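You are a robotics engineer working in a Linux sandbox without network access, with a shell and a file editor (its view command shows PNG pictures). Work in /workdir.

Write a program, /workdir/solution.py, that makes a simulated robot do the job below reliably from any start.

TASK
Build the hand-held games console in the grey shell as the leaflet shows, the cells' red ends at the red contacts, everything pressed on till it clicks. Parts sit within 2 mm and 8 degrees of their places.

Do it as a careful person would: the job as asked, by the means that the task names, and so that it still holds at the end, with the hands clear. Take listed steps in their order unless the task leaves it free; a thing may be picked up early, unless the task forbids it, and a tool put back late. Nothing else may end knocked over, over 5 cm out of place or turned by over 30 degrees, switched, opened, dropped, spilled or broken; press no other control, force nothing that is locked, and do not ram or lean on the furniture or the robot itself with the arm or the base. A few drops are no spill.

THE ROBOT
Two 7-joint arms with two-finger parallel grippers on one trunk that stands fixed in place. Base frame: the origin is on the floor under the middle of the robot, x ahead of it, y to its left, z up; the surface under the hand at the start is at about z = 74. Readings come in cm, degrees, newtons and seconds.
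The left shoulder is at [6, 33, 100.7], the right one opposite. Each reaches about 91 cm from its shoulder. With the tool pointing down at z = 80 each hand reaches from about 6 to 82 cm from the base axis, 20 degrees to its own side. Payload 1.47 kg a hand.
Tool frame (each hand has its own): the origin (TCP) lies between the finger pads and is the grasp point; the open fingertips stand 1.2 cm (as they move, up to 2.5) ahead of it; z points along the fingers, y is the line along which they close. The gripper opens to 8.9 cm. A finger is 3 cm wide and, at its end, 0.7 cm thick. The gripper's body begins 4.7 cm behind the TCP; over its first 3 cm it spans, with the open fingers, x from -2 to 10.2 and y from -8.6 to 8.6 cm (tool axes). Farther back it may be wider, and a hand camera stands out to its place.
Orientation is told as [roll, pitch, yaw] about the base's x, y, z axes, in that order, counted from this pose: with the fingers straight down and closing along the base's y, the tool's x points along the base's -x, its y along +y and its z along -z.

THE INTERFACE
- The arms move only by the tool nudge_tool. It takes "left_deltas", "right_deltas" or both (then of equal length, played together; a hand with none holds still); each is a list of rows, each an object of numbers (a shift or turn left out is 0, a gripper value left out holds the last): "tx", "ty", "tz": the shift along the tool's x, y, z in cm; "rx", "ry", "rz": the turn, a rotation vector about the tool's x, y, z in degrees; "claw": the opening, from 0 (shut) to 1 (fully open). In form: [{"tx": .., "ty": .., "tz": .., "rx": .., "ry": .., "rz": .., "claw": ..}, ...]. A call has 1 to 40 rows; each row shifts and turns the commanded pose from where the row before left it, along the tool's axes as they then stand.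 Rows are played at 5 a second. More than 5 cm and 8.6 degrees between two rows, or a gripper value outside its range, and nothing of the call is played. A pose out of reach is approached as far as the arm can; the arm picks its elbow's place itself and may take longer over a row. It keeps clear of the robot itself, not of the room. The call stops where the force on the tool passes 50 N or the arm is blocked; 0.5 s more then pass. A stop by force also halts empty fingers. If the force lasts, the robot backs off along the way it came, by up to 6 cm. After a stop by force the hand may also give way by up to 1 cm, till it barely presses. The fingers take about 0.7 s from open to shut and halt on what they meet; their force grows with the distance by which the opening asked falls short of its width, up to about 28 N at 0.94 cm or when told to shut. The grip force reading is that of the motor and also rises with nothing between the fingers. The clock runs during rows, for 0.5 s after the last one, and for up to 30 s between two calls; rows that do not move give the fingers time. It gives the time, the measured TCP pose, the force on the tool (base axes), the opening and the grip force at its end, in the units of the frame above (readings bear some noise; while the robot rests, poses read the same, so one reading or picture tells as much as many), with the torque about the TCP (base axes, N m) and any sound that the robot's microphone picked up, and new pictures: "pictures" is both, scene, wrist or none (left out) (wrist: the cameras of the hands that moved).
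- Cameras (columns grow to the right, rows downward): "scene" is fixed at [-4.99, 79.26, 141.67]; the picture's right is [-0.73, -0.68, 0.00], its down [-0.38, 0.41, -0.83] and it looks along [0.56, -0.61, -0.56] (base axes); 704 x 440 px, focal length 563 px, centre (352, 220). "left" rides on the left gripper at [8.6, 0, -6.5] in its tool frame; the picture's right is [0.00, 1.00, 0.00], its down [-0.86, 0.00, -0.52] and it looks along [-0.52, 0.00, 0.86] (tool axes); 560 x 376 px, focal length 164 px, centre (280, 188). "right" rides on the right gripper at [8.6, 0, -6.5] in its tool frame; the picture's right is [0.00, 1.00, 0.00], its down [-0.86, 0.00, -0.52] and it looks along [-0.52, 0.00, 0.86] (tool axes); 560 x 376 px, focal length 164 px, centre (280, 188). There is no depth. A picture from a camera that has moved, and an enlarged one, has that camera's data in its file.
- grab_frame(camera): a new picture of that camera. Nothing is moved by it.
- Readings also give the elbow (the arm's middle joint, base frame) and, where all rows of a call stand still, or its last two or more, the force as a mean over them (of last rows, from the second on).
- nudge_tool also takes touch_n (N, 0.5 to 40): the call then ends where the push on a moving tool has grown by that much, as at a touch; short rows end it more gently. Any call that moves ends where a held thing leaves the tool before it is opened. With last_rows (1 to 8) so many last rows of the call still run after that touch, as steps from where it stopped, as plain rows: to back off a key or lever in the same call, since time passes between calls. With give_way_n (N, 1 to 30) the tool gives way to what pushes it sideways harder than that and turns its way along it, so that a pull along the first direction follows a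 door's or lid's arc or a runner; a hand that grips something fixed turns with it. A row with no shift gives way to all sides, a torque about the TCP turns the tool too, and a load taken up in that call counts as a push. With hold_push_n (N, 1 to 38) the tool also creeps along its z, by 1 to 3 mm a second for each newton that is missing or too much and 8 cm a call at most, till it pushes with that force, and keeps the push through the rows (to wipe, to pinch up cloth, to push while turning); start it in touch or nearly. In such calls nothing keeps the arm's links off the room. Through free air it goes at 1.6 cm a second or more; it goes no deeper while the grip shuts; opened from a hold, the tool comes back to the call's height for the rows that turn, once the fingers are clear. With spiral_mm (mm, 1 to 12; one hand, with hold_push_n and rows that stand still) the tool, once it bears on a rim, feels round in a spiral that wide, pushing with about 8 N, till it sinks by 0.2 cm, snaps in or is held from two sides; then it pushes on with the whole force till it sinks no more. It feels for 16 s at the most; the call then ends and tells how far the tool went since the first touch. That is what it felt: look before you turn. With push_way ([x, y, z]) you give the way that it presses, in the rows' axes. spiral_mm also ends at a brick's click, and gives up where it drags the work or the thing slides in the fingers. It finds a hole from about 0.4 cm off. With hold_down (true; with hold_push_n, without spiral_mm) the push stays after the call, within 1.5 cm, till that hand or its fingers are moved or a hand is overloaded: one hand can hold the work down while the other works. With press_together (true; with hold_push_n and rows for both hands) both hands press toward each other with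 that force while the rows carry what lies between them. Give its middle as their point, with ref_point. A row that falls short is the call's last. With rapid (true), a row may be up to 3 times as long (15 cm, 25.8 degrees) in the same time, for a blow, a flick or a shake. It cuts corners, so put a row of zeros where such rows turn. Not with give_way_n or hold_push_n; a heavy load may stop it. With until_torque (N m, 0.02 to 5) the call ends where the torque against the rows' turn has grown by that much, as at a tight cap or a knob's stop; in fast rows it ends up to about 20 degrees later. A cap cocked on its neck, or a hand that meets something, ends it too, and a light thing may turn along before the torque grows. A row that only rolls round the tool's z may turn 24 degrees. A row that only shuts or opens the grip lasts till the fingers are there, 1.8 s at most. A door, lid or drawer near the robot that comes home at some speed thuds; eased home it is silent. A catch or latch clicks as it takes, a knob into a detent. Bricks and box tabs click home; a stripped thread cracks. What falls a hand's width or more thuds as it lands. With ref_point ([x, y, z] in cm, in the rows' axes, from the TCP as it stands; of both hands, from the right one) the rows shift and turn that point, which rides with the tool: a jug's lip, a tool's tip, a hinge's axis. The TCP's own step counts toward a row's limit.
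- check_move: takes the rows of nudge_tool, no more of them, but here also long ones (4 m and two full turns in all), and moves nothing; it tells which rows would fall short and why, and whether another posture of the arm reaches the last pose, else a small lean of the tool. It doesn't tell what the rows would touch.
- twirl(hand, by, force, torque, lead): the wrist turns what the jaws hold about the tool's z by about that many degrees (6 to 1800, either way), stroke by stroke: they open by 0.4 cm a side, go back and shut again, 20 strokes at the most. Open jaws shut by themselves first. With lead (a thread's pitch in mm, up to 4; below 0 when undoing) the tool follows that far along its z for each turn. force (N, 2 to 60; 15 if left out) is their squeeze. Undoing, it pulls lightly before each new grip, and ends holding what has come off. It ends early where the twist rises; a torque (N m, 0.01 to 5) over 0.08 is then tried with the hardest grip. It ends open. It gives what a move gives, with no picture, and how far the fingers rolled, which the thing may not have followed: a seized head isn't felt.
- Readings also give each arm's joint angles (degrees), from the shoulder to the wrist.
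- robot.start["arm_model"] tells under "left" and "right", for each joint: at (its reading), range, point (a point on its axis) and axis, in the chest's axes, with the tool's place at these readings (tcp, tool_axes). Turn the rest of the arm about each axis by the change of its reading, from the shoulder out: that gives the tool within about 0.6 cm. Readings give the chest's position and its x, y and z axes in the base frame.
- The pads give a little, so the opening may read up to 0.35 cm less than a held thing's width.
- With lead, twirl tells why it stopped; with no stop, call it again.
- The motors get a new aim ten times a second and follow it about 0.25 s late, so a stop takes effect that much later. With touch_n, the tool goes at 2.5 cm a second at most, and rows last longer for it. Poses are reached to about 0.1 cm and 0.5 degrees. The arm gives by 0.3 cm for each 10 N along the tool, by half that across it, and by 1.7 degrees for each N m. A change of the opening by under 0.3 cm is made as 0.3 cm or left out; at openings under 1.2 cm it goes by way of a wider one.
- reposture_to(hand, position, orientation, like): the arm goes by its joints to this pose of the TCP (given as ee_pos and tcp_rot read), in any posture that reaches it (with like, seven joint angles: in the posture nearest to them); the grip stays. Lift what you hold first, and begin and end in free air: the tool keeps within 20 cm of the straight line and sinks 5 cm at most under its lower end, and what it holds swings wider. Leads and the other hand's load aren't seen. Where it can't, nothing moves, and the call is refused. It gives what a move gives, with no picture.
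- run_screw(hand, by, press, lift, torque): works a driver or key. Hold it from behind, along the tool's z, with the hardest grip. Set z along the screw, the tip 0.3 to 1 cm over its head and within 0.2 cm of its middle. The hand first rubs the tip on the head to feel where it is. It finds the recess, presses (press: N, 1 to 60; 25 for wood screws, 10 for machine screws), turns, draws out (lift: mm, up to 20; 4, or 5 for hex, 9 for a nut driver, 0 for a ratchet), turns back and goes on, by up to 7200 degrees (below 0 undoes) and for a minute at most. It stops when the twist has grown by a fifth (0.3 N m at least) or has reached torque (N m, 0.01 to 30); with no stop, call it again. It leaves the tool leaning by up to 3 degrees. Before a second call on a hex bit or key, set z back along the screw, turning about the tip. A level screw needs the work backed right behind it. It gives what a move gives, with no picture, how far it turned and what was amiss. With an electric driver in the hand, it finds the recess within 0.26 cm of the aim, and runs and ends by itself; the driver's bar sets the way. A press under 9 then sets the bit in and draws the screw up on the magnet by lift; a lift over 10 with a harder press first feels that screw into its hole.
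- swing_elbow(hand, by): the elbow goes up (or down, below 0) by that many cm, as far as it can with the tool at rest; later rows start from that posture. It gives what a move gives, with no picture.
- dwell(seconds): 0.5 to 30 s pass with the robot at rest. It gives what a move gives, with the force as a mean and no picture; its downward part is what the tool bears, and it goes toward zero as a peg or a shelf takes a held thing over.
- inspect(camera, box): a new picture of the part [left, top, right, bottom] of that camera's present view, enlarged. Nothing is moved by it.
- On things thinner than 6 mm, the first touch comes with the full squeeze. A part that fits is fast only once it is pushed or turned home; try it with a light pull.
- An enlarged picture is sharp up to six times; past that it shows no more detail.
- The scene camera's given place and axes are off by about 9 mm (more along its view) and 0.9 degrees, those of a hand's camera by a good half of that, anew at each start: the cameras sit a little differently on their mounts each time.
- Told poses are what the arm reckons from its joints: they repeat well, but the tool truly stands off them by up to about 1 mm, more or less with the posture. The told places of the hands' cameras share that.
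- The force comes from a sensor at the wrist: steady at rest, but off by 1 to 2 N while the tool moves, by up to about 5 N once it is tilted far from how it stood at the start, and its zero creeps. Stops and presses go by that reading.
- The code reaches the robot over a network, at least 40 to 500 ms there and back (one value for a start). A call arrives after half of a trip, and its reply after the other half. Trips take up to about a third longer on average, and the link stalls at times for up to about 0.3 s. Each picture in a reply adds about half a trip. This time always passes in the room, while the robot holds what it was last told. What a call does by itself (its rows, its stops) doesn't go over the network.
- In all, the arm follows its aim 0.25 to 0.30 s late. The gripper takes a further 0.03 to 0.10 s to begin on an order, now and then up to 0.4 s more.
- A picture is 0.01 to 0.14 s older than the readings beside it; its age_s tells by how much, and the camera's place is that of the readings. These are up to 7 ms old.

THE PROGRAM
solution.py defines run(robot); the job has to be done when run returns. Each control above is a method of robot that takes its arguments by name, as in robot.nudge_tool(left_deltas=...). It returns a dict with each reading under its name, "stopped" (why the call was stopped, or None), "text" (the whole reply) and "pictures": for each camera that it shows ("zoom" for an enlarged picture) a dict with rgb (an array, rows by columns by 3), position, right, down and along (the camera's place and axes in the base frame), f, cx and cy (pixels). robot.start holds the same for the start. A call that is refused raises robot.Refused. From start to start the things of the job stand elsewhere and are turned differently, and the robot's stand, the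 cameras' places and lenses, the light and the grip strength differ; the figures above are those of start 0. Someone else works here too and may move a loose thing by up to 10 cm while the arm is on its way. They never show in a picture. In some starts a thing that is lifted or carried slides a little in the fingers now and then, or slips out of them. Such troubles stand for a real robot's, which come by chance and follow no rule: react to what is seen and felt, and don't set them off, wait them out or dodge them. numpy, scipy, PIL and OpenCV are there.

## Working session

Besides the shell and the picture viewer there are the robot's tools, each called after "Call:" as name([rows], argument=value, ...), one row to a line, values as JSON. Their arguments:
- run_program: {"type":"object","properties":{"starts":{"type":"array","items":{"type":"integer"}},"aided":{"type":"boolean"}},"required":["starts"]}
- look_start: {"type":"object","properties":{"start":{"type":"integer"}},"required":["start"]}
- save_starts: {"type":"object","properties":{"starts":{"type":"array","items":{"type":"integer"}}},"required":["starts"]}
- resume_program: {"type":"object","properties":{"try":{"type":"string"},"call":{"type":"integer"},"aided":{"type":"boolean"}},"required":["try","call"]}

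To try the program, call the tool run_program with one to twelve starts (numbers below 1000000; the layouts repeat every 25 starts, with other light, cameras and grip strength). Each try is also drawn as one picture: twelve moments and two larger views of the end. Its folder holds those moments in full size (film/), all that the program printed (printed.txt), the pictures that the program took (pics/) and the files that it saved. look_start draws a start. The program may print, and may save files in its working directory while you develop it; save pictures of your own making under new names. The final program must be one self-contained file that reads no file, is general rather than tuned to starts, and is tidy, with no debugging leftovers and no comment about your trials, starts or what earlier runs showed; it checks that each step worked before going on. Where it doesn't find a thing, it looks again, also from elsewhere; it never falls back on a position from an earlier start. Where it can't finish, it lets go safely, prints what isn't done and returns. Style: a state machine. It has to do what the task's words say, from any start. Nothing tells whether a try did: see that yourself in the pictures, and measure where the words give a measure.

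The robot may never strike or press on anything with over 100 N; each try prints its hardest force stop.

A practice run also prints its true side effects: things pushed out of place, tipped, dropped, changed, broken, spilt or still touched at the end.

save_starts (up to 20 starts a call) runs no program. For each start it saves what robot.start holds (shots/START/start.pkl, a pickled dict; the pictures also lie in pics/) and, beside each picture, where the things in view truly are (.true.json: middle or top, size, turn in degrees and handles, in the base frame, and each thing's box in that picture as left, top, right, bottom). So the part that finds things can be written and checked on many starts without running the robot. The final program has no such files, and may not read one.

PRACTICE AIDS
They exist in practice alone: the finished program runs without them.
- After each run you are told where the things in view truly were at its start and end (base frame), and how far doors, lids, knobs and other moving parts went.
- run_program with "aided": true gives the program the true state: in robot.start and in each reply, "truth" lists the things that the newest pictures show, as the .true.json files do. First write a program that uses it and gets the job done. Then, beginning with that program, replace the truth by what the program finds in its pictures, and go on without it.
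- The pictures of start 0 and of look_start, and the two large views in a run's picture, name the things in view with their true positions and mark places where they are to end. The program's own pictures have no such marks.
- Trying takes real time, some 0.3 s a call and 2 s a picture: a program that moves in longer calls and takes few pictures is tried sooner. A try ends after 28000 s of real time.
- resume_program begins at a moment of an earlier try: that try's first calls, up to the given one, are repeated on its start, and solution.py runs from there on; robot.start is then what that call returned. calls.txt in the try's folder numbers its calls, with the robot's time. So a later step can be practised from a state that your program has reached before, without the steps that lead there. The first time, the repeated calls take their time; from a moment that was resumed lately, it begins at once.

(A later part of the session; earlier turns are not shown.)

```bash
cd /workdir && cat src/40_fit.py src/45_find.py
```

```text
# ---------------------------------------------------------------- pictures and edge fitting

class View:
    """A picture with its camera pose (axes: right, down, along)."""

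    def __init__(self, picture, correction=np.eye(4)):
        axes = np.array([picture["right"], picture["down"], picture["along"]]).T
        self.told = frame(picture["position"], Rot.from_matrix(axes).as_matrix())
        self.pose = self.told @ correction
        self.f, self.centre = picture["f"], np.array([picture["cx"], picture["cy"]]) - 0.5
        self.rgb = picture["rgb"]
        self.size = np.array(self.rgb.shape[1::-1])
        r, g, b = np.log(cv2.GaussianBlur(self.rgb.astype("f"), (0, 0), 0.8) + 12).transpose(2, 0, 1)
        self.tones = np.dstack([(r + g + b) / 3, 2.5 * (g - r), 2.5 * (g - b)])
        self.grain = max(float(np.median(norm(self.tones[2::3, 2::3] - self.tones[2::3, :-2:3], axis=2))) / 2, 0.004)
        self.blinds, self.table, self.labels = [], None, None

    def project(self, points):
        v = (points - self.pose[:3, 3]) @ self.pose[:3, :3]
        return v[..., :2] / np.maximum(v[..., 2:], 0.1) * self.f + self.centre, v[..., 2]

    def shows(self, points, blinds=(), margin=3):
        uv, depth = self.project(points)
        ok = (depth > 1) & (uv > margin).all(1) & (uv < self.size - 1 - margin).all(1)
        for body, pose in [*self.blinds, *blinds]:
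            if ok.any():
                back = inv(pose)
                ok[ok] = ~body.hides(carry(back, points[ok]), carry(back, self.pose[:3, 3]))
        return ok


class Edges:
    """How strong an edge the picture has across each visible edge point of a body."""

    def __init__(self, view, body, pose, reach, blinds=()):
        rows = body.edges(carry(inv(pose), view.pose[:3, 3]))
        points = carry(pose, rows[:, :3])
        ok = view.shows(points, [(body, pose), *blinds])
        self.rows, self.points = rows[ok], points[ok]
        self.count = len(self.points)
        if not self.count:
            return
        self.uv, depth = view.project(self.points)
        along = view.project(self.points + 0.01 * self.rows[:, 3:6] @ pose[:3, :3].T)[0] - self.uv
        along /= norm(along, axis=1)[:, None] + 1e-9
        self.normal = along[:, ::-1] * (1, -1)
        slope = np.c_[self.normal * view.f, -(self.normal * (self.uv - view.centre)).sum(1)] / depth[:, None]
        self.slope = slope @ view.pose[:3, :3].T
        self.scale = float(np.median(norm(self.slope, axis=1)))
        self.half = int(np.clip(reach * self.scale, 5, 120))
        line = self.uv[:, None] + np.arange(-self.half - 2, self.half + 3)[:, None] * self.normal[:, None]
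        profile = 0
        for side in (-3, -1.5, 0, 1.5, 3):
            at = (line + side * min(1, self.scale / 25) * along[:, None]).astype("f")
            profile = profile + cv2.remap(view.tones, at, None, cv2.INTER_LINEAR, borderMode=cv2.BORDER_REPLICATE) / 5
        rise = norm(profile[:, 2:] - profile[:, :-2], axis=2) / 2
        a, b, c = rise[:, :-2], rise[:, 1:-1], rise[:, 2:]
        self.strength = (b >= a) * (b > c) * b ** 2 / (b ** 2 + (2.5 * view.grain) ** 2)
        self.strength *= np.sqrt(b / (ndimage.maximum_filter1d(b, 9, axis=1) + 1e-9))
        self.strength[b < 1.3 * view.grain] = 0
        self.offset = np.arange(-self.half, self.half + 1) + (a - c) / np.minimum(2 * (a - 2 * b + c), -1e-9)

    def jacobian(self, pivot):
        """Pixels that each point moves across its edge for a small twist in the pivot's axes."""
        axes = pivot[:3, :3]
        return np.c_[self.slope @ axes, np.cross(self.points - pivot[:3, 3], self.slope) @ axes]

    def match(self, moved, width):
        """Offset and weight of the likeliest edge for each point, once it has moved so far."""
        weight = self.strength * np.exp(-0.5 * ((self.offset - moved[:, None]) / width) ** 2)
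        pick = np.arange(self.count), weight.argmax(1)
        return self.offset[pick], weight[pick]


def scan(terms, spans):
    """The twist on a grid within the spans that brings most points of the (edges, jacobian) terms onto edges."""
    travel = spans * np.sqrt((np.vstack([jacobian for _, jacobian in terms]) ** 2).mean(0))
    pitch = 2.0
    while np.prod(2 * np.round(travel / pitch) + 1) > 16000:
        pitch *= 1.15
    grid = np.array(list(itertools.product(*[np.arange(-n, n + 1) * s / max(n, 1)
                                             for s, n in zip(spans, np.round(travel / pitch))])), "f")
    k, score = np.arange(-int(2 * pitch), int(2 * pitch) + 1), 0
    for edges, jacobian in terms:
        every = max(1, edges.count * len(terms) // 260)
        near = ndimage.grey_dilation(edges.strength[::every], structure=-0.5 * (k[None] / pitch) ** 2, mode="constant")
        near = np.pad(near - 0.7 * near.mean(1, keepdims=True), ((0, 0), (1, 1))).astype("f")
        index = (grid @ jacobian[::every].T.astype("f") + edges.half + 1.5).astype(np.int32).clip(0, near.shape[1] - 1)
        score = score + near.ravel()[index + np.arange(len(near), dtype=np.int32) * near.shape[1]].mean(1)
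    return grid[score.argmax()].astype(float), pitch


def settle(terms, stiffness, bias, widths):
    """Robust least squares over (edges, jacobian) terms, held toward bias by the stiffness."""
    step = np.zeros(len(stiffness))
    for width in widths:
        A, b = np.diag(stiffness), stiffness * bias
        for edges, jacobian in terms:
            offset, weight = edges.match(jacobian @ step, width)
            A, b = A + (jacobian.T * weight) @ jacobian, b + jacobian.T @ (weight * offset)
        step = np.linalg.solve(A, b)
    return step


Fit = namedtuple("Fit", "pose score count")


def fit(views, body, pose, pivot, spans, slack, blinds=()):
    """Moves the body onto the pictures' edges, in the pivot's axes (cm and degrees).

    It is searched for within the spans; slack tells how far each way of moving is plausible.
    """
    def terms_at(place, axes, reach):
        found = [Edges(view, body, place, reach, blinds) for view in views]
        return [(edges, edges.jacobian(axes)) for edges in found if edges.count >= 10]

    units = np.array([1, 1, 1, *[math.pi / 180] * 3])
    spans, stiffness = np.array(spans) * units, 4 / (np.array(slack) * units + 1e-6) ** 2
    terms = terms_at(pose, pivot, 1.3 * norm(spans[:3]) + 4 * norm(spans[3:]))
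    if not terms:
        return Fit(pose, 0.0, 0)
    total, pitch = scan(terms, spans)
    for widths in ((pitch, pitch, 2.0, 1.5), (1.5, 1.2, 1.0, 1.0), ()):
        here = pivot @ twist(total)
        moved = here @ inv(pivot) @ pose
        terms = terms_at(moved, frame(here[:3, 3], pivot[:3, :3]), 3 * pitch / terms[0][0].scale)
        if not terms:
            return Fit(pose, 0.0, 0)
        total = total + settle(terms, stiffness, -total, widths)
    weights = np.concatenate([edges.match(np.zeros(edges.count), 1.2)[1] for edges, _ in terms])
    return Fit(moved, float(weights.mean()), len(weights))


# ---------------------------------------------------------------- finding parts by colour

# name, log(red / green), log(blue / green), log brightness (all against the table), spread of hue and of brightness
SWATCHES = [("table", 0, 0, -0.1, 0.04, 0.7), ("table", 0.015, 0.015, -0.75, 0.04, 0.35),
            ("dark", 0.1, 0.125, -0.6, 0.045, 0.6), ("dark", 0.07, 0.08, -1.7, 0.08, 0.35), ("dark", 0.02, 0.26, -1.4, 0.07, 0.4),
            ("light", 0.135, 0.04, 0.2, 0.04, 0.45), ("light", 0.11, 0.08, 0.7, 0.04, 0.3), ("cream", 0.17, -0.06, 0.2, 0.04, 0.7),
            ("green", -0.2, -0.24, -0.7, 0.11, 0.7), ("green", -0.65, -0.45, -1, 0.18, 0.7),
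            ("teal", -0.7, -0.02, -0.3, 0.17, 1), ("teal", -0.3, 0, -0.3, 0.08, 1),
            ("blue", -0.15, 0.65, -0.6, 0.2, 0.7), ("blue", 0, 0.38, -0.3, 0.1, 0.5),
            ("purple", 0.65, 0.95, -0.6, 0.22, 1), ("purple", 0.38, 0.5, -0.4, 0.12, 1),
            ("red", 1.15, 0.02, -0.5, 0.22, 1), ("red", 0.58, 0.05, -0.5, 0.12, 1),
            ("yellow", 0.31, -1.15, -0.2, 0.2, 1), ("yellow", 0.26, -0.55, -0.1, 0.11, 1),
            ("orange", 0.8, -1.05, -0.5, 0.2, 1), ("orange", 0.6, -0.5, -0.4, 0.13, 1)]
COLOURS = sorted({swatch[0] for swatch in SWATCHES}) + ["unseen"]
TABLE, UNSEEN = COLOURS.index("table"), COLOURS.index("unseen")


def hues(view):
    r, g, b = np.log(cv2.GaussianBlur(view.rgb.astype("f"), (0, 0), 1.0) + 6).transpose(2, 0, 1)
    return np.dstack([r - g, b - g, (r + g + b) / 3])


def table_hue(view):
    """The commonest colour of a picture that shows mostly table."""
    pixels = hues(view)[::3, ::3].reshape(-1, 3)
    for width in (0.1, 0.04):
        pixels = pixels[norm(pixels[:, :2] - np.median(pixels[:, :2], 0), axis=1) < width]
    return np.median(pixels, 0)


def colour_labels(view):
    h = hues(view) - view.table.astype("f")
    plain = h[..., 2][norm(h[..., :2], axis=2) < 0.04]
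    if plain.size > 5000:
        h[..., 2] -= np.median(plain)
    cost = [((h[..., 0] - u) ** 2 + (h[..., 1] - v) ** 2) / spread ** 2 + ((h[..., 2] - light) / span) ** 2 + 1.5 * math.log(spread)
            for _, u, v, light, spread, span in SWATCHES]
    return np.array([COLOURS.index(swatch[0]) for swatch in SWATCHES], "u1")[np.argmin(cost, 0)]


class Grid:
    """Square cells on a level plane; arrays over it are indexed by y, then x."""

    def __init__(self, low, high, pitch, z):
        self.low, self.pitch, self.z = np.array(low, float), pitch, z
        self.shape = tuple(np.ceil((np.array(high) - low) / pitch).astype(int)[::-1] + 1)

    def place(self, iy, ix):
        return np.stack([self.low[0] + self.pitch * ix, self.low[1] + self.pitch * iy, self.z + 0.0 * ix], -1)

    def cell(self, points):
        index = np.round((points[..., :2] - self.low) / self.pitch).astype(int)
        return index[..., 1].clip(0, self.shape[0] - 1), index[..., 0].clip(0, self.shape[1] - 1)

    def colours(self, view):
        if view.labels is None:
            view.labels = colour_labels(view)
        points = self.place(*np.indices(self.shape)).reshape(-1, 3)
        ok = view.shows(points, margin=0)
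        u, v = view.project(points[ok])[0].round().astype(int).T
        labels = np.full(len(points), UNSEEN, "u1")
        labels[ok] = view.labels[v, u]
        return labels.reshape(self.shape)

    def draw(self, kind, pose, eye):
        """The part's patches of paint, numbered from 1, as this eye sees them against the plane."""
        canvas = np.zeros(self.shape, "u1")
        for k, (_, patches) in enumerate(kind.paint, 1):
            for patch in patches:
                p = carry(pose, patch) - eye
                flat = eye[:2] + p[:, :2] * (self.z - eye[2]) / p[:, 2:]
                cv2.fillConvexPoly(canvas, cv2.convexHull(((flat - self.low) / self.pitch * 16).astype(np.int32)), k, shift=4)
        return canvas


def among(labels, colours):
    return np.isin(labels, [COLOURS.index(c) for c in colours]).astype("f")


def grown(mask, cells):
    return cv2.dilate(mask.astype("u1"), cv2.getStructuringElement(cv2.MORPH_ELLIPSE, (2 * cells + 1,) * 2)) > 0


def blobs(view, grid, labels, kind, stance):
    """Places that hold about as much of the part's main colour as the part would."""
    reach = norm(carry(kind.stances[stance], kind.hull)[:, :2], axis=1).max()
    sigma = 0.6 * reach / grid.pitch
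    probe = Grid((-3 * reach,) * 2, (3 * reach,) * 2, grid.pitch, 0)
    expected = cv2.GaussianBlur((probe.draw(kind, kind.stances[stance], np.array([0, 0, 25.0])) == 1).astype("f"), (0, 0), sigma).max()
    share = cv2.GaussianBlur(among(labels, kind.paint[0][0]), (0, 0), sigma, borderType=cv2.BORDER_CONSTANT) / expected
    peaks = (share == ndimage.maximum_filter(share, int(2 * sigma) + 1)) & (share > 0.3) & (share < min(2, 0.97 / expected))
    return [grid.place(*at) for at in np.argwhere(peaks)]


def match(view, kind, poses, window):
    """For each of these poses of the part, how well its colours can fit within the window, and the shift that it takes."""
    eye, hull = view.pose[:3, 3], np.array([carry(pose, kind.hull) for pose in poses]).reshape(-1, 3)
    level = (hull[:, 2].min() + hull[:, 2].max()) / 2
    flat = eye[:2] + (hull[:, :2] - eye[:2]) * (level - eye[2]) / (hull[:, 2:] - eye[2])
    pitch = max(0.07, kind.radius / 36)
    low, high, n = flat.min(0) - 6 * pitch, flat.max(0) + 6 * pitch, int(window / pitch)
    stamp = Grid(low, high, pitch, level)
    labels = Grid(low - n * pitch, high + (n + 1e-6) * pitch, pitch, level).colours(view)
    masks = [among(labels, colours) + np.float32(0.55) * (labels == UNSEEN) for colours, _ in kind.paint]
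    masks.insert(0, (1 + among(labels, ["table"]) - among(labels, kind.paint[0][0][:1])) / 2)
    found = []
    for pose in poses:
        canvas = stamp.draw(kind, pose, eye)
        regions = [grown(canvas, 5) & ~grown(canvas, 1)] + [canvas == k for k in range(1, len(masks))]
        weights = np.sqrt([region.sum() for region in regions])
        score = sum(w * np.log(cv2.matchTemplate(mask, region.astype("f"), cv2.TM_CCORR).clip(0, None) / w ** 2 + 0.03)
                    for mask, region, w in zip(masks, regions, weights) if w) / weights.sum()
        iy, ix = np.unravel_index(score.argmax(), score.shape)
        found.append((math.exp(score.max()), shift((ix - n) * pitch, (iy - n) * pitch)))
    return found


def placings(view, kind, stance, spot, window, least=0.55):
    """The one or two places and turns near the spot at which the part's colours fit best."""
    turns = np.arange(0, kind.period(stance) or 1, 6 if kind.radius > 8 else 10)
    bases = [frame(spot) @ spin("z", turn) for turn in turns]
    scores, moves = zip(*match(view, kind, [base @ kind.stances[stance] for base in bases], window))
    order = np.argsort(scores)[::-1]
    rivals = [k for k in order if abs(wrap(turns[k] - turns[order[0]])) > 60 and scores[k] > 0.93 * scores[order[0]]]
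    return [moves[k] @ bases[k] for k in [order[0]] + rivals[:1] if scores[k] > least]


Sighting = namedtuple("Sighting", "score kind stance base edge")


def trace(view, kind, stance, base):
    """Fits the part's edges as it rests about on this base, and rates the outcome by edges and colours."""
    rest, turn = kind.stances[stance], 6 if kind.period(stance) else 0
    span = 0.9 if kind is KINDS["cell"] else 0.3
    found = fit([view], kind.body, base @ rest, base, (span, 0.3, 0, 0, 0, turn), (1, 1, 0, 0, 0, 2 * turn))
    score = match(view, kind, [found.pose], 0.15)[0][0] * found.score ** 0.25
    return Sighting(score, kind, stance, found.pose @ inv(rest), found.score)


def sightings(view, looks, table, low=(15, -60), high=(105, 66)):
    """Everything in the picture that looks like one of these (kind, stance) pairs on the table."""
    grid = Grid(low, high, 0.25, table + 1)
    labels = grid.colours(view)
    rows, columns = np.nonzero(labels != UNSEEN)
    if not len(rows):
        return []
    grid = Grid(grid.place(rows.min(), columns.min())[:2], high, grid.pitch, grid.z)
    labels, seen = labels[rows.min():rows.max() + 1, columns.min():columns.max() + 1], []
    eye = view.pose[:3, 3]
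    for kind, stance in looks:
        middle = table + carry(kind.stances[stance], kind.hull)[:, 2].max() / 2
        for seed in blobs(view, grid, labels, kind, stance):
            spot = np.r_[eye[:2] + (seed[:2] - eye[:2]) * (middle - eye[2]) / (seed[2] - eye[2]), table]
            seen += [trace(view, kind, stance, base) for base in placings(view, kind, stance, spot, 0.7 + 0.35 * kind.radius)]
    return seen
```

```bash
cd /workdir && cat src/50_arm.py src/60_bench.py
```

```text
# ---------------------------------------------------------------- arms

DOWN = spin("y", 180)
MOUNT = frame((8.6, 0, -6.5), Rot.from_matrix([[0, -0.856, -0.517], [1, 0, 0], [0, -0.517, 0.856]]).as_matrix())
SIDEWAYS = spin("x", 90)
FULL_GAP, WRIST = 8.89, 26.9


def tip_reach(gap):
    """How far the fingertips stand ahead of the TCP at this opening."""
    return math.sqrt(5.5 ** 2 - (gap / 2 - 0.9) ** 2) - 3.05


def finger_pair(gap, layers, **options):
    """Both fingers in SIDEWAYS axes, from layers of (half width, set-back, length, corner, inner, outer, edges)."""
    prisms = []
    for half, back, length, corner, inner, outer, edges in layers:
        plan = 0, tip_reach(gap) - back - length / 2, half, length / 2, corner
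        prisms += [Prism(*plan, gap / 2 + inner, gap / 2 + outer, edges),
                   Prism(*plan, -gap / 2 - outer, -gap / 2 - inner, edges.translate(str.maketrans("tb", "bt")))]
    return Body(prisms, **options)


def finger_outline(gap):
    return finger_pair(gap, [(1.465, 0.11, 6, 0.35, 0.01, 0.21, "bs"), (1.594, 0, 6, 0.4, 0.21, 0.704, "tbs"),
                             (0.807, 0.78, 6, 0.65, 0.704, 1.393, "ts")],
                       step=0.15, keep=lambda rows: rows[:, 1] > tip_reach(gap) - 3.6)


def gripper_blind(gap):
    return finger_pair(gap, [(1.7, 0, 6, 0.4, -0.06, 0.85, ""), (1, 0.7, 6, 0.5, 0, 1.55, ""), (2, 4.1, 6, 0, -0.3, 2.8, ""),
                             (2, 5.2, 6, 0, -2.5, 4.8, ""), (2.5, tip_reach(gap) + 4.2, 9, 0, -gap / 2, 9, "")])


class Chain:
    """Kinematics of one arm, kept with its elbow up and its third joint at the given swivel."""

    def __init__(self, model, chest, swivel):
        self.swivel = swivel
        self.zero = np.radians(model["at"])
        self.points = np.array(model["point"]) + chest
        self.axes = np.array(model["axis"]) / norm(model["axis"], axis=1)[:, None]
        self.cross = [np.cross(np.eye(3), a) for a in self.axes]
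        self.home = frame(np.array(model["tcp"]) + chest, Rot.from_matrix(np.array(model["tool_axes"]).T).as_matrix())
        self.shoulder, self.sense = self.points[0], np.sign(self.axes[0, 2])

    def forward(self, joints):
        R, t, points, axes = np.eye(3), np.zeros(3), [], []
        for p, a, K, d in zip(self.points, self.axes, self.cross, np.radians(joints) - self.zero):
            points.append(R @ p + t)
            axes.append(R @ a)
            S = np.eye(3) + math.sin(d) * K + (1 - math.cos(d)) * K @ K
            R, t = R @ S, t + R @ (p - S @ p)
        return frame(t, R) @ self.home, np.array(points), np.array(axes)

    def bearing(self, point):
        return heading(point - self.shoulder)

    def split(self, pose):
        """A tool's lean (rotation vector) and its roll, 0 to 360 degrees from the camera facing the shoulder."""
        z = pose[:3, 2]
        axis = np.array([z[1], -z[0], 0])
        lean = axis / (norm(axis) + 1e-9) * math.acos(np.clip(-z[2], -1, 1))
        x = Rot.from_rotvec(-lean).apply(pose[:3, 0])
        return lean, (heading(-x) - self.bearing(pose[:3, 3])) % 360

    def join(self, point, lean, roll):
        return frame(point, Rot.from_rotvec(lean).as_matrix()) @ spin("z", roll + self.bearing(point)) @ DOWN

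    def within_reach(self, pose):
        """The pose, drawn toward the shoulder as far as the arm's length asks."""
        out = pose[:3, 3] - WRIST * pose[:3, 2] - self.shoulder
        excess = norm(out[:2]) - math.sqrt(71.5 ** 2 - out[2] ** 2)
        return shift(*-max(excess, 0) * out[:2] / norm(out[:2])) @ pose

    def solve(self, pose):
        roll = self.split(pose)[1]
        joints = np.array([self.sense * self.bearing(pose[:3, 3]), 25, self.swivel, 100, 0, 55, self.sense * (180 - roll)])
        free = [0, 1, 3, 4, 5, 6]
        for _ in range(20):
            T, points, axes = self.forward(joints)
            error = np.r_[pose[:3, 3] - T[:3, 3], 20 * Rot.from_matrix(pose[:3, :3] @ T[:3, :3].T).as_rotvec()]
            if np.abs(error).max() < 0.05:
                return joints
            J = np.c_[np.cross(axes, T[:3, 3] - points), 20 * axes].T[:, free]
            step = np.degrees(np.linalg.solve(J.T @ J + 0.5 * np.eye(6), J.T @ error))
            joints[free] += step * min(1, 25 / np.abs(step).max())
        return None


class Mishap(Exception):
    """A move didn't end as it should."""


class Dropped(Mishap):
    """The held part has left the fingers."""


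# What a hand holds: the part, its base in the tool's axes, and the opening of the fingers on it.
Load = namedtuple("Load", "thing base width")


class Hand:
    """One arm with its gripper and camera."""

    def __init__(self, robot, side):
        self.robot, self.side = robot, side
        self.chain = Chain(robot.start["arm_model"][side], np.array(robot.start["chest position"]), -12 if side == "right" else 0)
        self.read(robot.start)
        self.told_offset = robot.start["pictures"][side]["position"] - (self.pose @ MOUNT)[:3, 3]
        self.correction, self.calibrated, self.table = np.eye(4), False, None
        self.load, self.clicked = None, False

    def read(self, reply):
        turn = Rot.from_euler("xyz", reply[self.side + "_tcp_rot"], degrees=True).as_matrix()
        self.pose = frame(reply[self.side + "_ee_pos"], turn) @ DOWN
        self.gap, self.joints = reply[self.side + "_finger_gap"], np.array(reply[self.side + "_joint angles"])
        self.force = np.array(reply[self.side + "_wrist_force"])

    def take(self, reply, feeling):
        """Reads the reply to a move; tells whether the move was cut short, which only one that feels its way may be."""
        self.read(reply)
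        stopped = reply["stopped"] or ""
        self.clicked |= any(sound in reply.get("heard", "") for sound in ("snap", "click"))
        if self.load and ("left the tool" in stopped or self.gap < self.load.width - 0.6):
            raise Dropped(self.load.thing.name)
        if stopped and not feeling:
            raise Mishap(stopped)
        return bool(stopped)

    def play(self, rows, **feel):
        try:
            return any(self.take(self.robot.nudge_tool(**{self.side + "_deltas": rows[k:k + 40]}, **feel), bool(feel))
                       for k in range(0, len(rows), 40))
        except self.robot.Refused as refusal:
            raise Mishap(str(refusal)) from refusal

    def line(self, start, goal, stride, turn=7.0):
        """Poses along a straight way, rolling the way round that the wrist allows."""
        (lean0, roll0), (lean1, roll1) = self.chain.split(start), self.chain.split(goal)
        if angle_between(start, goal) < 12:
            roll1 = roll0 + wrap(roll1 - roll0)
        p0, p1 = start[:3, 3], goal[:3, 3]
        swing = abs(roll1 - roll0 + self.chain.bearing(p1) - self.chain.bearing(p0))
        n = math.ceil(max(norm(p1 - p0) / stride, (swing + math.degrees(norm(lean1 - lean0))) / turn, 0.01))
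        return [self.chain.join(p0 + t * (p1 - p0), lean0 + t * (lean1 - lean0), roll0 + t * (roll1 - roll0))
                for t in np.arange(1, n + 1) / n]

    def move(self, goal, stride=1.5, gap=None, **feel):
        """Goes straight to the pose; tells whether a touch ended the move."""
        poses, rows = [self.pose, *self.line(self.pose, goal, stride)], []
        for before, after in zip(poses, poses[1:]):
            step = inv(before) @ after
            values = np.r_[step[:3, 3], Rot.from_matrix(step[:3, :3]).as_rotvec(degrees=True)]
            rows.append(dict(zip(("tx", "ty", "tz", "rx", "ry", "rz"), map(float, values))))
        if gap is not None:
            rows[0]["claw"] = min(1.0, gap / FULL_GAP)
        return self.play(rows, **feel)

    def swing(self, goal, clear, splits=3):
        """Goes to the pose by the joints, which keeps the elbow up, in as many legs as it takes to stay clear."""
        joints = self.chain.solve(goal)
        if joints is None:
            return self.move(goal, 3.0)
        way = (self.chain.forward(self.joints + t * (joints - self.joints))[0] for t in np.linspace(0, 1, 18)[1:-1])
        if splits and not all(map(clear, way)):
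            line = self.line(self.pose, goal, 0.5)
            self.swing(line[len(line) // 2], clear, splits - 1)
            return self.swing(goal, clear, splits - 1)
        turn = Rot.from_matrix((goal @ DOWN)[:3, :3]).as_euler("xyz", degrees=True)
        try:
            reply = self.robot.reposture_to(hand=self.side, position=goal[:3, 3].tolist(), orientation=turn.tolist(), like=joints.tolist())
        except self.robot.Refused:
            return self.move(goal, 3.0)
        return self.take(reply, False)

    def near(self, pose, distance, angle):
        return norm(pose[:3, 3] - self.pose[:3, 3]) < distance and angle_between(pose, self.pose) < angle

    def grip(self, gap):
        self.play([{"claw": min(1.0, gap / FULL_GAP)}])

    def push(self, force, **feel):
        self.play([{}] * 5, hold_push_n=force, **feel)

    def carried(self):
        """Where the held part is."""
        return self.pose @ self.load.base @ self.load.thing.rest

    def snap(self, box):
        picture = self.robot.inspect(camera=self.side, box=[float(v) for v in box])["pictures"]["zoom"]
        view = View(dict(picture, position=picture["position"] - self.told_offset), self.correction)
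        self.pose = view.told @ inv(MOUNT)
        view.blinds, view.table = [(gripper_blind(self.gap), self.pose @ SIDEWAYS)], self.table
        self.robot.log.append(("view", self.side, (view.pose, self.pose, self.gap, self.table)))  # DEV
        return view

    def look(self, points, margin=0.0):
        """A picture enlarged to hold these points."""
        v = carry(inv(self.pose @ MOUNT @ self.correction), points)
        depth = np.maximum(v[:, 2:], 1)
        uv, pad = 164 * v[:, :2] / depth + (280, 188), 164 * margin / depth
        low, high = (uv - pad).min(0).clip(0, (560, 376)), (uv + pad).max(0).clip(0, (560, 376))
        half = np.array([280, 188]) * max(((high - low) / (560, 376)).max(), 1 / 6)
        middle = ((low + high) / 2).clip(half, (560, 376) - half)
        return self.snap([*middle - half, *middle + half])

    def calibrate(self):
        """Finds how the camera sits on its mount from the outline of the open fingers."""
        view = self.snap((125, 140, 435, 348))
        view.blinds, pose = [], self.pose @ SIDEWAYS
        found = fit([view], finger_outline(self.gap), pose, view.pose, (1.8, 1.8, 1.8, 0, 0, 0), (2, 2, 2, 0.35, 0.35, 0.35))
        self.calibrated = found.score > 0.5
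        if self.calibrated:
            self.correction = inv(view.told) @ pose @ inv(found.pose) @ view.pose


# ---------------------------------------------------------------- what stands where

class Thing:
    """One part. It rests in a stance on a base (its place and turn); once it is built in, fixed is that base in the shell's axes.

    A lost part has to be looked for; its base, if any, is where it was last known to be.
    """

    def __init__(self, name):
        self.name, self.kind = name, KINDS[name]
        self.mounting = "lying" if name == "cell" else "upright"
        self.stances = ["upright", "lying"] if name in ("yellow", "red") else [self.mounting]
        self.stance, self.base, self.fixed, self.lost = self.mounting, None, None, True

    @property
    def rest(self):
        return self.kind.stances[self.stance]

    def blocks(self, base=None):
        """Upright blocks that hold it: middle, x axis, half sizes, corner radius and top."""
        base, prisms = self.base if base is None else base, self.kind.body.prisms
        if self.stance != "upright":
            high = carry(self.rest, self.kind.hull).max(0)
            prisms = [Prism(0, 0, high[0], high[1], 0, 0, high[2])]
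        p = np.array([prism[:7] for prism in prisms])
        tops = carry(base, p[:, [0, 1, 6]])
        return np.c_[tops[:, :2], np.tile(base[:2, 0] / norm(base[:2, 0]), (len(p), 1)), p[:, 2:5], tops[:, 2]]

    def footprint(self):
        """Points all over its underside, in the axes of its base."""
        high = carry(self.rest, self.kind.hull).max(0)
        x, y = np.meshgrid(*[np.linspace(-h, h, int(2 * h) + 2) for h in high[:2]])
        return np.c_[x.ravel(), y.ravel(), np.zeros(x.size)]


def distances(points, blocks):
    """How far each point is from the nearest of the blocks."""
    if not len(blocks):
        return np.full(len(points), 99.0)
    dx, dy = points[:, :1] - blocks[:, 0], points[:, 1:2] - blocks[:, 1]
    u = np.abs(dx * blocks[:, 2] + dy * blocks[:, 3]) - blocks[:, 4] + blocks[:, 6]
    v = np.abs(dy * blocks[:, 2] - dx * blocks[:, 3]) - blocks[:, 5] + blocks[:, 6]
    beside = np.hypot(u.clip(0), v.clip(0)) + np.maximum(u, v).clip(None, 0) - blocks[:, 6]
    return np.maximum(beside, 2 * (points[:, 2:] - blocks[:, 7])).min(1)


class Bench:
    """The table, its parts, and a relief of all else that stands on or round it."""

    def __init__(self, level):
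        self.level = level
        self.things = [Thing(name) for name in ["shell"] + [step.kind for step in STEPS] + ["rest"]]
        self.shell = self.things[0]
        self.grid = Grid((15, -62), (110, 80), 0.25, level)
        self.relief, self.inland = np.zeros(self.grid.shape), np.zeros(self.grid.shape)

    def named(self, name):
        return next(thing for thing in self.things if thing.name == name)

    def loose(self):
        return [thing for thing in self.things if thing.fixed is None and thing is not self.shell]

    def built(self):
        return [thing for thing in self.things if thing.fixed is not None or thing is self.shell]

    def place_shell(self, base):
        self.shell.base = base
        for thing in self.things:
            if thing.fixed is not None:
                thing.base = base @ thing.fixed

    def looks(self, thing):
        """The kind as which a thing shows; for the shell, that takes in all that is built into it."""
        if thing is not self.shell:
            return thing.kind
        prisms, colours = list(thing.kind.body.prisms), ["dark"]
        for part in self.built()[1:]:
            colours += [colour for names, _ in part.kind.paint for colour in names if colour != "table"]
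            if part.stance == "upright":
                x, y, z = part.fixed[:3, 3]
                prisms += [p._replace(x=p.x + x, y=p.y + y, z0=p.z0 + z, z1=p.z1 + z) for p in part.kind.body.prisms]
        return Kind(prisms, {" ".join(colours): prisms})

    def bed(self, base):
        """How far above the table a cell lies at this place."""
        rest = self.named("rest")
        return rest.kind.height if rest.base is not None and distances(base[None, :3, 3] - (0, 0, 1), rest.blocks())[0] < 0 else 0.0

    def perched(self, thing):
        """Whether a loose part lies aslant or on top of something."""
        return thing.base[2, 3] > self.level + 0.5 or thing.base[2, 2] < 0.998

    def blocks(self, *skip):
        """The blocks of all things but these; without the shell, what is built into it is left out too."""
        skip = [*skip, *(self.built() if self.shell in skip else [])]
        return np.vstack([np.zeros((0, 8))] + [t.blocks() for t in self.things if t.base is not None and t not in skip])

    def fence(self):
        """One block round the shell and all that is built into it."""
        if self.shell.base is None:
            return np.zeros((0, 8))
        base, top = self.shell.base, max(thing.blocks()[:, 7].max() for thing in self.built())
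        return np.r_[base[:2, 3], base[:2, 0], self.shell.kind.hull.max(0)[:2], 1, top][None]

    def find(self, views, things):
        """Gives each of the things its best sighting on the table where no other thing stands, large ones first."""
        kinds = {thing: self.looks(thing) for thing in things}
        looks = dict.fromkeys((kinds[thing], stance) for thing in things for stance in thing.stances)
        seen = sorted((s for view in views for s in sightings(view, looks, self.level)), key=lambda s: -s.score)
        waiting = sorted(things, key=lambda t: (t.name == "rest", -t.kind.radius))
        while waiting:
            thing = waiting.pop(0)
            blocks = self.blocks(thing, *waiting, *[t for t in self.things if t.lost or {t.name, thing.name} == {"cell", "rest"}])
            sighting = next((s for s in seen if s.kind is kinds[thing] and s.score > 0.62 and distances(s.base[None, :3, 3], blocks)[0] > 0.3), None)
            thing.lost = sighting is None
            if sighting:
                thing.stance, thing.base = sighting.stance, sighting.base
            if sighting and thing is self.shell:
                self.place_shell(sighting.base)

    def chart(self, views):
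        """Whatever is neither table nor part counts as rising from its near edge, as the leaflet does."""
        table, other = np.zeros((2, *self.grid.shape), bool)
        for view in views:
            labels, parts = self.grid.colours(view), np.zeros(self.grid.shape, bool)
            for thing in self.things:
                if thing.base is not None:
                    parts |= self.grid.draw(thing.kind, thing.base @ thing.rest, view.pose[:3, 3]) > 0
            table |= ndimage.binary_opening(labels == TABLE, iterations=3)
            other |= (labels != TABLE) & (labels != UNSEEN) & ~grown(parts, 4)
        for thing in self.things:
            if thing.base is not None:
                table |= grown(self.grid.draw(thing.kind, thing.base @ thing.rest, thing.base[:3, 3] + (0, 0, 99)), 2)
        free = ~ndimage.binary_opening(~table, iterations=3)
        self.inland = ndimage.distance_transform_edt(np.pad(free, 1))[1:-1, 1:-1] * self.grid.pitch
        x = self.grid.place(*np.indices(self.grid.shape))[..., 0]
        solid = ~free & ((free.cumsum(1) > 20) | ~free.any(1, keepdims=True))
        start = np.where(solid, x, 999).min(1)
        start = ndimage.grey_erosion(start, structure=-0.3 * self.grid.pitch * np.abs(np.arange(-24, 25)))
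        self.relief = ndimage.maximum_filter(np.where(solid, np.clip(1.8 * (x - start[:, None]), 3, 28), 0), 7)

    def clears(self, points):
        """Whether the points are above the table and all that is not a part."""
        return (points[:, 2] > self.level + self.relief[self.grid.cell(points)]).all()
```

```bash
cd /workdir && cat src/65_plan.py
```

```text
# ---------------------------------------------------------------- choosing grips and places

# hold is the tool's pose in the axes of the part's base; goal is where that base is to go. Without a grip, the part is raked along.
Plan = namedtuple("Plan", "cost hand grip hold gap goal")


def fingertips(gap):
    a = np.radians([0, 30, 60, 90])
    x, back = np.r_[0, 0.4, 0.8, 1.2 + 0.4 * np.sin(a), 1.6], np.r_[0, 0, 0, 0.4 - 0.4 * np.cos(a), 1.5]
    side = [(u, gap / 2 + v, tip_reach(gap) - w) for u, w in zip(x, back) for v in (0, 0.36, 0.72)]
    side += [(u, gap / 2 + 1.4, tip_reach(gap) - w) for u, w in ((0, 0.85), (0.4, 0.9), (0.8, 1.3), (0.8, 2.8))]
    return np.vstack([np.array(side) * (u, v, 1) for u, v in CORNERS])


def gripper_points(gap):
    """Points on the outside of the fingers, their links, the camera and the gripper's body."""
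    tip = tip_reach(gap)
    links = [(2 * u, v * (gap / 2 + out), tip - back) for u, v in CORNERS for out, back in ((1.5, 3.5), (2.4, 4.6), (4.2, 7))]
    camera = [(x, y, z) for x, z in ((4, -4.7), (7, -4.7), (10.3, -4.7), (10.3, -9)) for y in (-4, 0, 4)]
    body = [(r * math.cos(a), r * math.sin(a), z) for r, z in ((4.5, -7.7), (5.5, -13), (5.5, -19)) for a in np.arange(8) * math.pi / 4]
    return np.vstack([fingertips(gap), links, camera, body])


def holding(grip, turn, pitch=0, roll=0, along=0):
    """The tool's pose for this grip, in the axes of the part's base. Leaning fingers grip with their low corners."""
    pose = spin("y", pitch) @ spin("x", roll) @ DOWN @ shift(z=-tip_reach(grip.width))
    tips = carry(pose, np.vstack([fingertips(grip.width), fingertips(grip.width + 1)]))
    corner = np.average(tips[:, 0], weights=np.exp(-2 * tips[:, 2]))
    height = (grip.floor if pitch or roll else grip.tip) - tips[:, 2].min()
    return shift(grip.x, grip.y, height) @ spin("z", turn) @ shift(along - corner) @ pose


def shifting_grips(thing):
    return SHIFTING_GRIPS.get((thing.name, thing.stance), [GRIPS[thing.name]])


def cheapest(plans):
    return min((plan for plan in plans if plan and plan.cost < math.inf), key=lambda plan: plan.cost, default=None)


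class Planner:
    """Weighs hands, grips and places. Tool poses that have failed in the present step count against a plan."""

    def __init__(self, bench, hands):
        self.bench, self.hands, self.failed = bench, hands, []

    def strain(self, hand, pose, bend=42):
        """How awkward a pose is for the arm; infinite where it is out of reach, out of the arm's lane or near a wall."""
        y = pose[1, 3] if hand.side == "left" else 10 - pose[1, 3]
        if y < -10 or norm(pose[:3, 3] - WRIST * pose[:3, 2] - hand.chain.shoulder) > 73:
            return math.inf
        joints = hand.chain.solve(pose)
        if joints is None or joints[3] < bend or abs(joints[4]) > 80 or joints[5] < 12 or abs(joints[6]) > 160:
            return math.inf
        points = hand.chain.forward(joints)[1]
        if points[3, 1] < -35 or points[4, 1] < -38 or not self.bench.clears(points[4] + 7 * np.vstack([np.eye(3), -np.eye(3)])):
            return math.inf
        return (max(0, abs(joints[6]) - 130) / 30 + max(0, 65 - joints[3]) / 25 + max(0, 25 - joints[5]) / 15
                + max(0, abs(joints[4]) - 40) / 40 + max(0, 10 - y) / 40)

    def cost(self, hand, pose, gap, blocks, room=0.25, bend=42):
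        """What speaks against bringing the tool straight down to this pose."""
        points = carry(pose, gripper_points(gap))
        free = distances(points, blocks).min()
        if free < room or not self.bench.clears(points):
            return math.inf
        failures = sum(other is hand and norm(at[:3, 3] - pose[:3, 3]) < 2 and angle_between(at, pose) < 12 for other, at in self.failed)
        return self.strain(hand, pose, bend) + self.strain(hand, shift(z=5) @ pose, bend - 8) / 4 + 0.3 / (free + 0.1) + 3 * failures

    def pick(self, thing, base, hand, grip, hold):
        """The cheapest way of taking the part with this hold, among openings of the fingers."""
        blocks = self.bench.blocks(thing, *[t for t in self.bench.things if t.name == "rest" and thing.name == "cell"])
        for extra, gap in ((0, grip.width + 1.5), (1, grip.width + 0.8)):
            cost = self.cost(hand, base @ hold, gap, blocks)
            if cost < math.inf:
                return Plan(cost + extra, hand, grip, hold, gap, None)
        return Plan(math.inf, hand, grip, hold, None, None)

    def seatings(self, thing, seat):
        """For each hand and turn of the grip, the cheapest of the part's like turns on its seat."""
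        grip, costs, table = GRIPS[thing.name], {}, {}
        blocks = np.vstack([self.bench.blocks(thing, self.bench.shell), *(part.blocks() for part in self.bench.built()[1:])])
        for hand, turn in itertools.product(self.hands, grip.turns):
            options = []
            for like in range(0, 360, 360 if thing.name == "cell" else thing.kind.turn or 15):
                key = hand, (turn + like) % 360
                if key not in costs:
                    costs[key] = self.cost(hand, seat @ holding(grip, key[1]), grip.width + 0.6, blocks, 0.0, 50)
                options.append((costs[key], like))
            cost, like = min(options)
            if cost < math.inf:
                table[hand, turn] = cost, seat @ spin("z", like)
        return table

    def direct(self, thing, base, seatings):
        """The best plan that takes the part from this base straight to its seat, if there is one."""
        grip, plans = GRIPS[thing.name], []
        for (hand, turn), (cost, goal) in seatings.items():
            plan = self.pick(thing, base, hand, grip, holding(grip, turn))
            swing = abs(hand.chain.split(base @ plan.hold)[1] - hand.chain.split(goal @ plan.hold)[1])
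            plans.append(plan._replace(cost=plan.cost + cost + swing / 400, goal=goal))
        return cheapest(plans)

    def picks(self, thing):
        """Ways of taking the part only to set it down again, the more upright ones first."""
        leans = sorted(itertools.product((0, 10, -10, 20, -20, 28, -28, 35, -35), (0, 6, -6, 12, -12)), key=lambda l: abs(l[0]) + 3 * abs(l[1]))
        plans, limit = [], math.inf
        for pitch, roll in leans:
            effort = (abs(pitch) + 3 * abs(roll)) / 15
            if effort > limit:
                break
            for hand, grip in itertools.product(self.hands, shifting_grips(thing)):
                for turn, along in itertools.product(grip.turns, {0, grip.slide, -grip.slide} if pitch or roll else {0}):
                    plan = self.pick(thing, thing.base, hand, grip, holding(grip, turn, pitch, roll, along))
                    if plan.cost < math.inf:
                        plans.append(plan._replace(cost=plan.cost + effort + abs(along) / 4))
                        limit = min(limit, plans[-1].cost)
        return sorted(plans, key=lambda p: p.cost)

    def spots(self, thing, near):
        """Free places on the table for the part, the handiest first."""
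        x, y = np.meshgrid(np.arange(28, 70, 2.0), np.arange(-26, 50, 2.0))
        points = np.c_[x.ravel(), y.ravel(), np.full(x.size, self.bench.level)]
        room = np.minimum(distances(points, self.bench.blocks(thing)), self.bench.inland[self.bench.grid.cell(points)] - 3) - thing.kind.radius
        cost = norm(points[:, :2] - near, axis=1) / 8 + np.maximum(0, 4 - room) + np.maximum(0, 40 - points[:, 0]) / 4
        return [frame(points[k]) for k in np.argsort(cost) if room[k] > 1]

    def landings(self, thing, plan, near):
        """The plan with goals on free places, the handiest first."""
        blocks = self.bench.blocks(thing)
        for spot in self.spots(thing, near)[:12]:
            goals = [spot @ spin("z", turn) for turn in range(0, 360, 30)]
            costs = [self.cost(plan.hand, goal @ plan.hold, plan.gap, blocks, 0.8) for goal in goals]
            yield from (plan._replace(goal=goals[k]) for k in np.argsort(costs)[:5] if costs[k] < math.inf)

    def staging(self, thing, seatings):
        """A plan that brings the part to a place from which it can go on, if there is one."""
        for pick in self.picks(thing)[:6]:
            shared = not any(hand is pick.hand for hand, _ in seatings)
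            for plan in self.landings(thing, pick, (52, 5 if shared else 28 if pick.hand.side == "left" else -16)):
                if self.direct(thing, plan.goal, seatings) if thing.stance == thing.mounting else self.tipping(thing, plan.goal):
                    return plan
        return None

    def tipping(self, thing, base):
        """A plan that tips a round part from its head onto its side, or from its side onto its foot, if there is one."""
        grip, blocks = shifting_grips(thing)[0], self.bench.blocks(thing)
        hold, tipped = holding(grip, 180, -14, along=-1.07), spin("y", -74)
        lowest = min(carry(tipped @ hold, fingertips(grip.width))[:, 2].min(), carry(tipped @ thing.rest, thing.kind.hull)[:, 2].min())
        for plan in sorted((self.pick(thing, base, hand, grip, hold) for hand in self.hands), key=lambda p: p.cost):
            if plan.cost == math.inf:
                break
            for spot in self.spots(thing, (48, 20 if plan.hand.side == "left" else -12))[:25]:
                goals = [spot @ spin("z", turn) @ shift(z=0.02 - lowest) @ tipped for turn in range(0, 360, 20)]
                costs = [self.cost(plan.hand, goal @ hold, plan.gap, blocks, 1.0) for goal in goals]
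                if min(costs) < 2:
                    return plan._replace(goal=goals[np.argmin(costs)])
        return None

    def raking(self, thing):
        """A plan that reaches over a far part and draws it nearer across the table, if there is one."""
        bench, centre, plans = self.bench, thing.base[:3, 3], []
        gap = min(2.0, thing.kind.radius - 0.6)
        for hand, aside, pitch in itertools.product(self.hands, (0, 20, -20, 40, -40), (15, 30, 45)):
            axes = frame(centre) @ spin("z", hand.chain.bearing(centre) + aside)
            pull = shift(*-np.clip(norm((centre - hand.chain.shoulder)[:2]) - 66, 6, 14) * axes[:3, 0])
            swept = np.vstack([carry(thing.base, thing.footprint()) + t * pull[:3, 3] for t in np.linspace(0, 1, 12)])
            room = min(distances(swept, bench.blocks(thing)).min(), bench.inland[bench.grid.cell(swept)].min())
            edge = carry(inv(axes) @ thing.base @ thing.rest, thing.kind.hull)[:, 0].max()
            for beyond in (1, 2, 3, 4) if room > 0.5 else ():
                pose = axes @ holding(Grip((), edge + beyond, 0, gap, 0.15, 0.15), 180, pitch)
                cost = self.cost(hand, pose, gap, bench.blocks(), 0.4) + self.strain(hand, pull @ pose) + abs(aside) / 30 + 1 / room
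                plans.append(Plan(3 + cost + beyond / 4, hand, None, inv(thing.base) @ pose, gap, pull @ thing.base))
        return cheapest(plans)

    def shell_plan(self):
        """A plan that sets the shell down where both hands can work on all of it."""
        bench, shell = self.bench, self.bench.shell
        cells = bench.grid.place(*np.indices(bench.grid.shape))[::2, ::2]
        room = np.array([distances(row, bench.blocks(shell)) for row in cells]).repeat(2, 0).repeat(2, 1)
        room = np.minimum(room[:bench.grid.shape[0], :bench.grid.shape[1]], bench.inland)
        x, y = np.meshgrid(np.arange(28, 66, 1.0), np.arange(-6, 17, 1.0))
        spots, options = np.c_[x.ravel(), y.ravel(), np.full(x.size, bench.level)], []
        for turn in range(0, 360, 10):
            points = spots[:, None] + carry(spin("z", turn), shell.footprint())
            free = room[bench.grid.cell(points)].min(1)
            cost = 6 / free.clip(0.01, 5) + np.abs(spots[:, 0] - 44) / 15 + np.abs(spots[:, 1] - 4) / 12
            for hand, end in itertools.product(self.hands, (-9, 0, 9)):
                seat = spots + carry(spin("z", turn), [end, 0, 0])
                away = seat - hand.chain.shoulder
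                roll = (turn - np.degrees(np.arctan2(away[:, 1], away[:, 0]))) % 90
                cost += 0.2 * (np.minimum(roll, 90 - roll) < 22) + 2 * (norm(away[:, :2], axis=1) > 68) + (np.abs(seat[:, 1] - 5) > 13)
            options += [(cost[k], frame(spots[k]) @ spin("z", turn)) for k in np.argsort(cost)[:8] if free[k] > 1]
        picks, blocks = self.picks(shell)[:4], bench.blocks(shell)
        plans = [plan._replace(goal=goal, cost=cost + plan.cost / 2 + self.cost(plan.hand, goal @ plan.hold, plan.gap, blocks) / 2
                               + angle_between(goal, shell.base) / 600)
                 for cost, goal in sorted(options, key=lambda o: o[0])[:30] for plan in picks]
        return cheapest(plans)

    def lookout(self, hands, spot, side):
        """One of these hands and a pose from which its camera sees all round the spot, a little from one side."""
        for hand, (back, lean), aside in itertools.product(hands, ((7, 10), (12, 20), (18, 32)), (0, 40, -40)):
            axes = shift(*spot[:2], self.bench.level) @ spin("z", hand.chain.bearing(spot) + aside)
            pose = axes @ shift(-back, side, 15) @ spin("y", -lean) @ spin("z", 180) @ DOWN
            if self.cost(hand, pose, FULL_GAP, self.bench.blocks()) < math.inf:
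                return hand, pose
        return None, None
```

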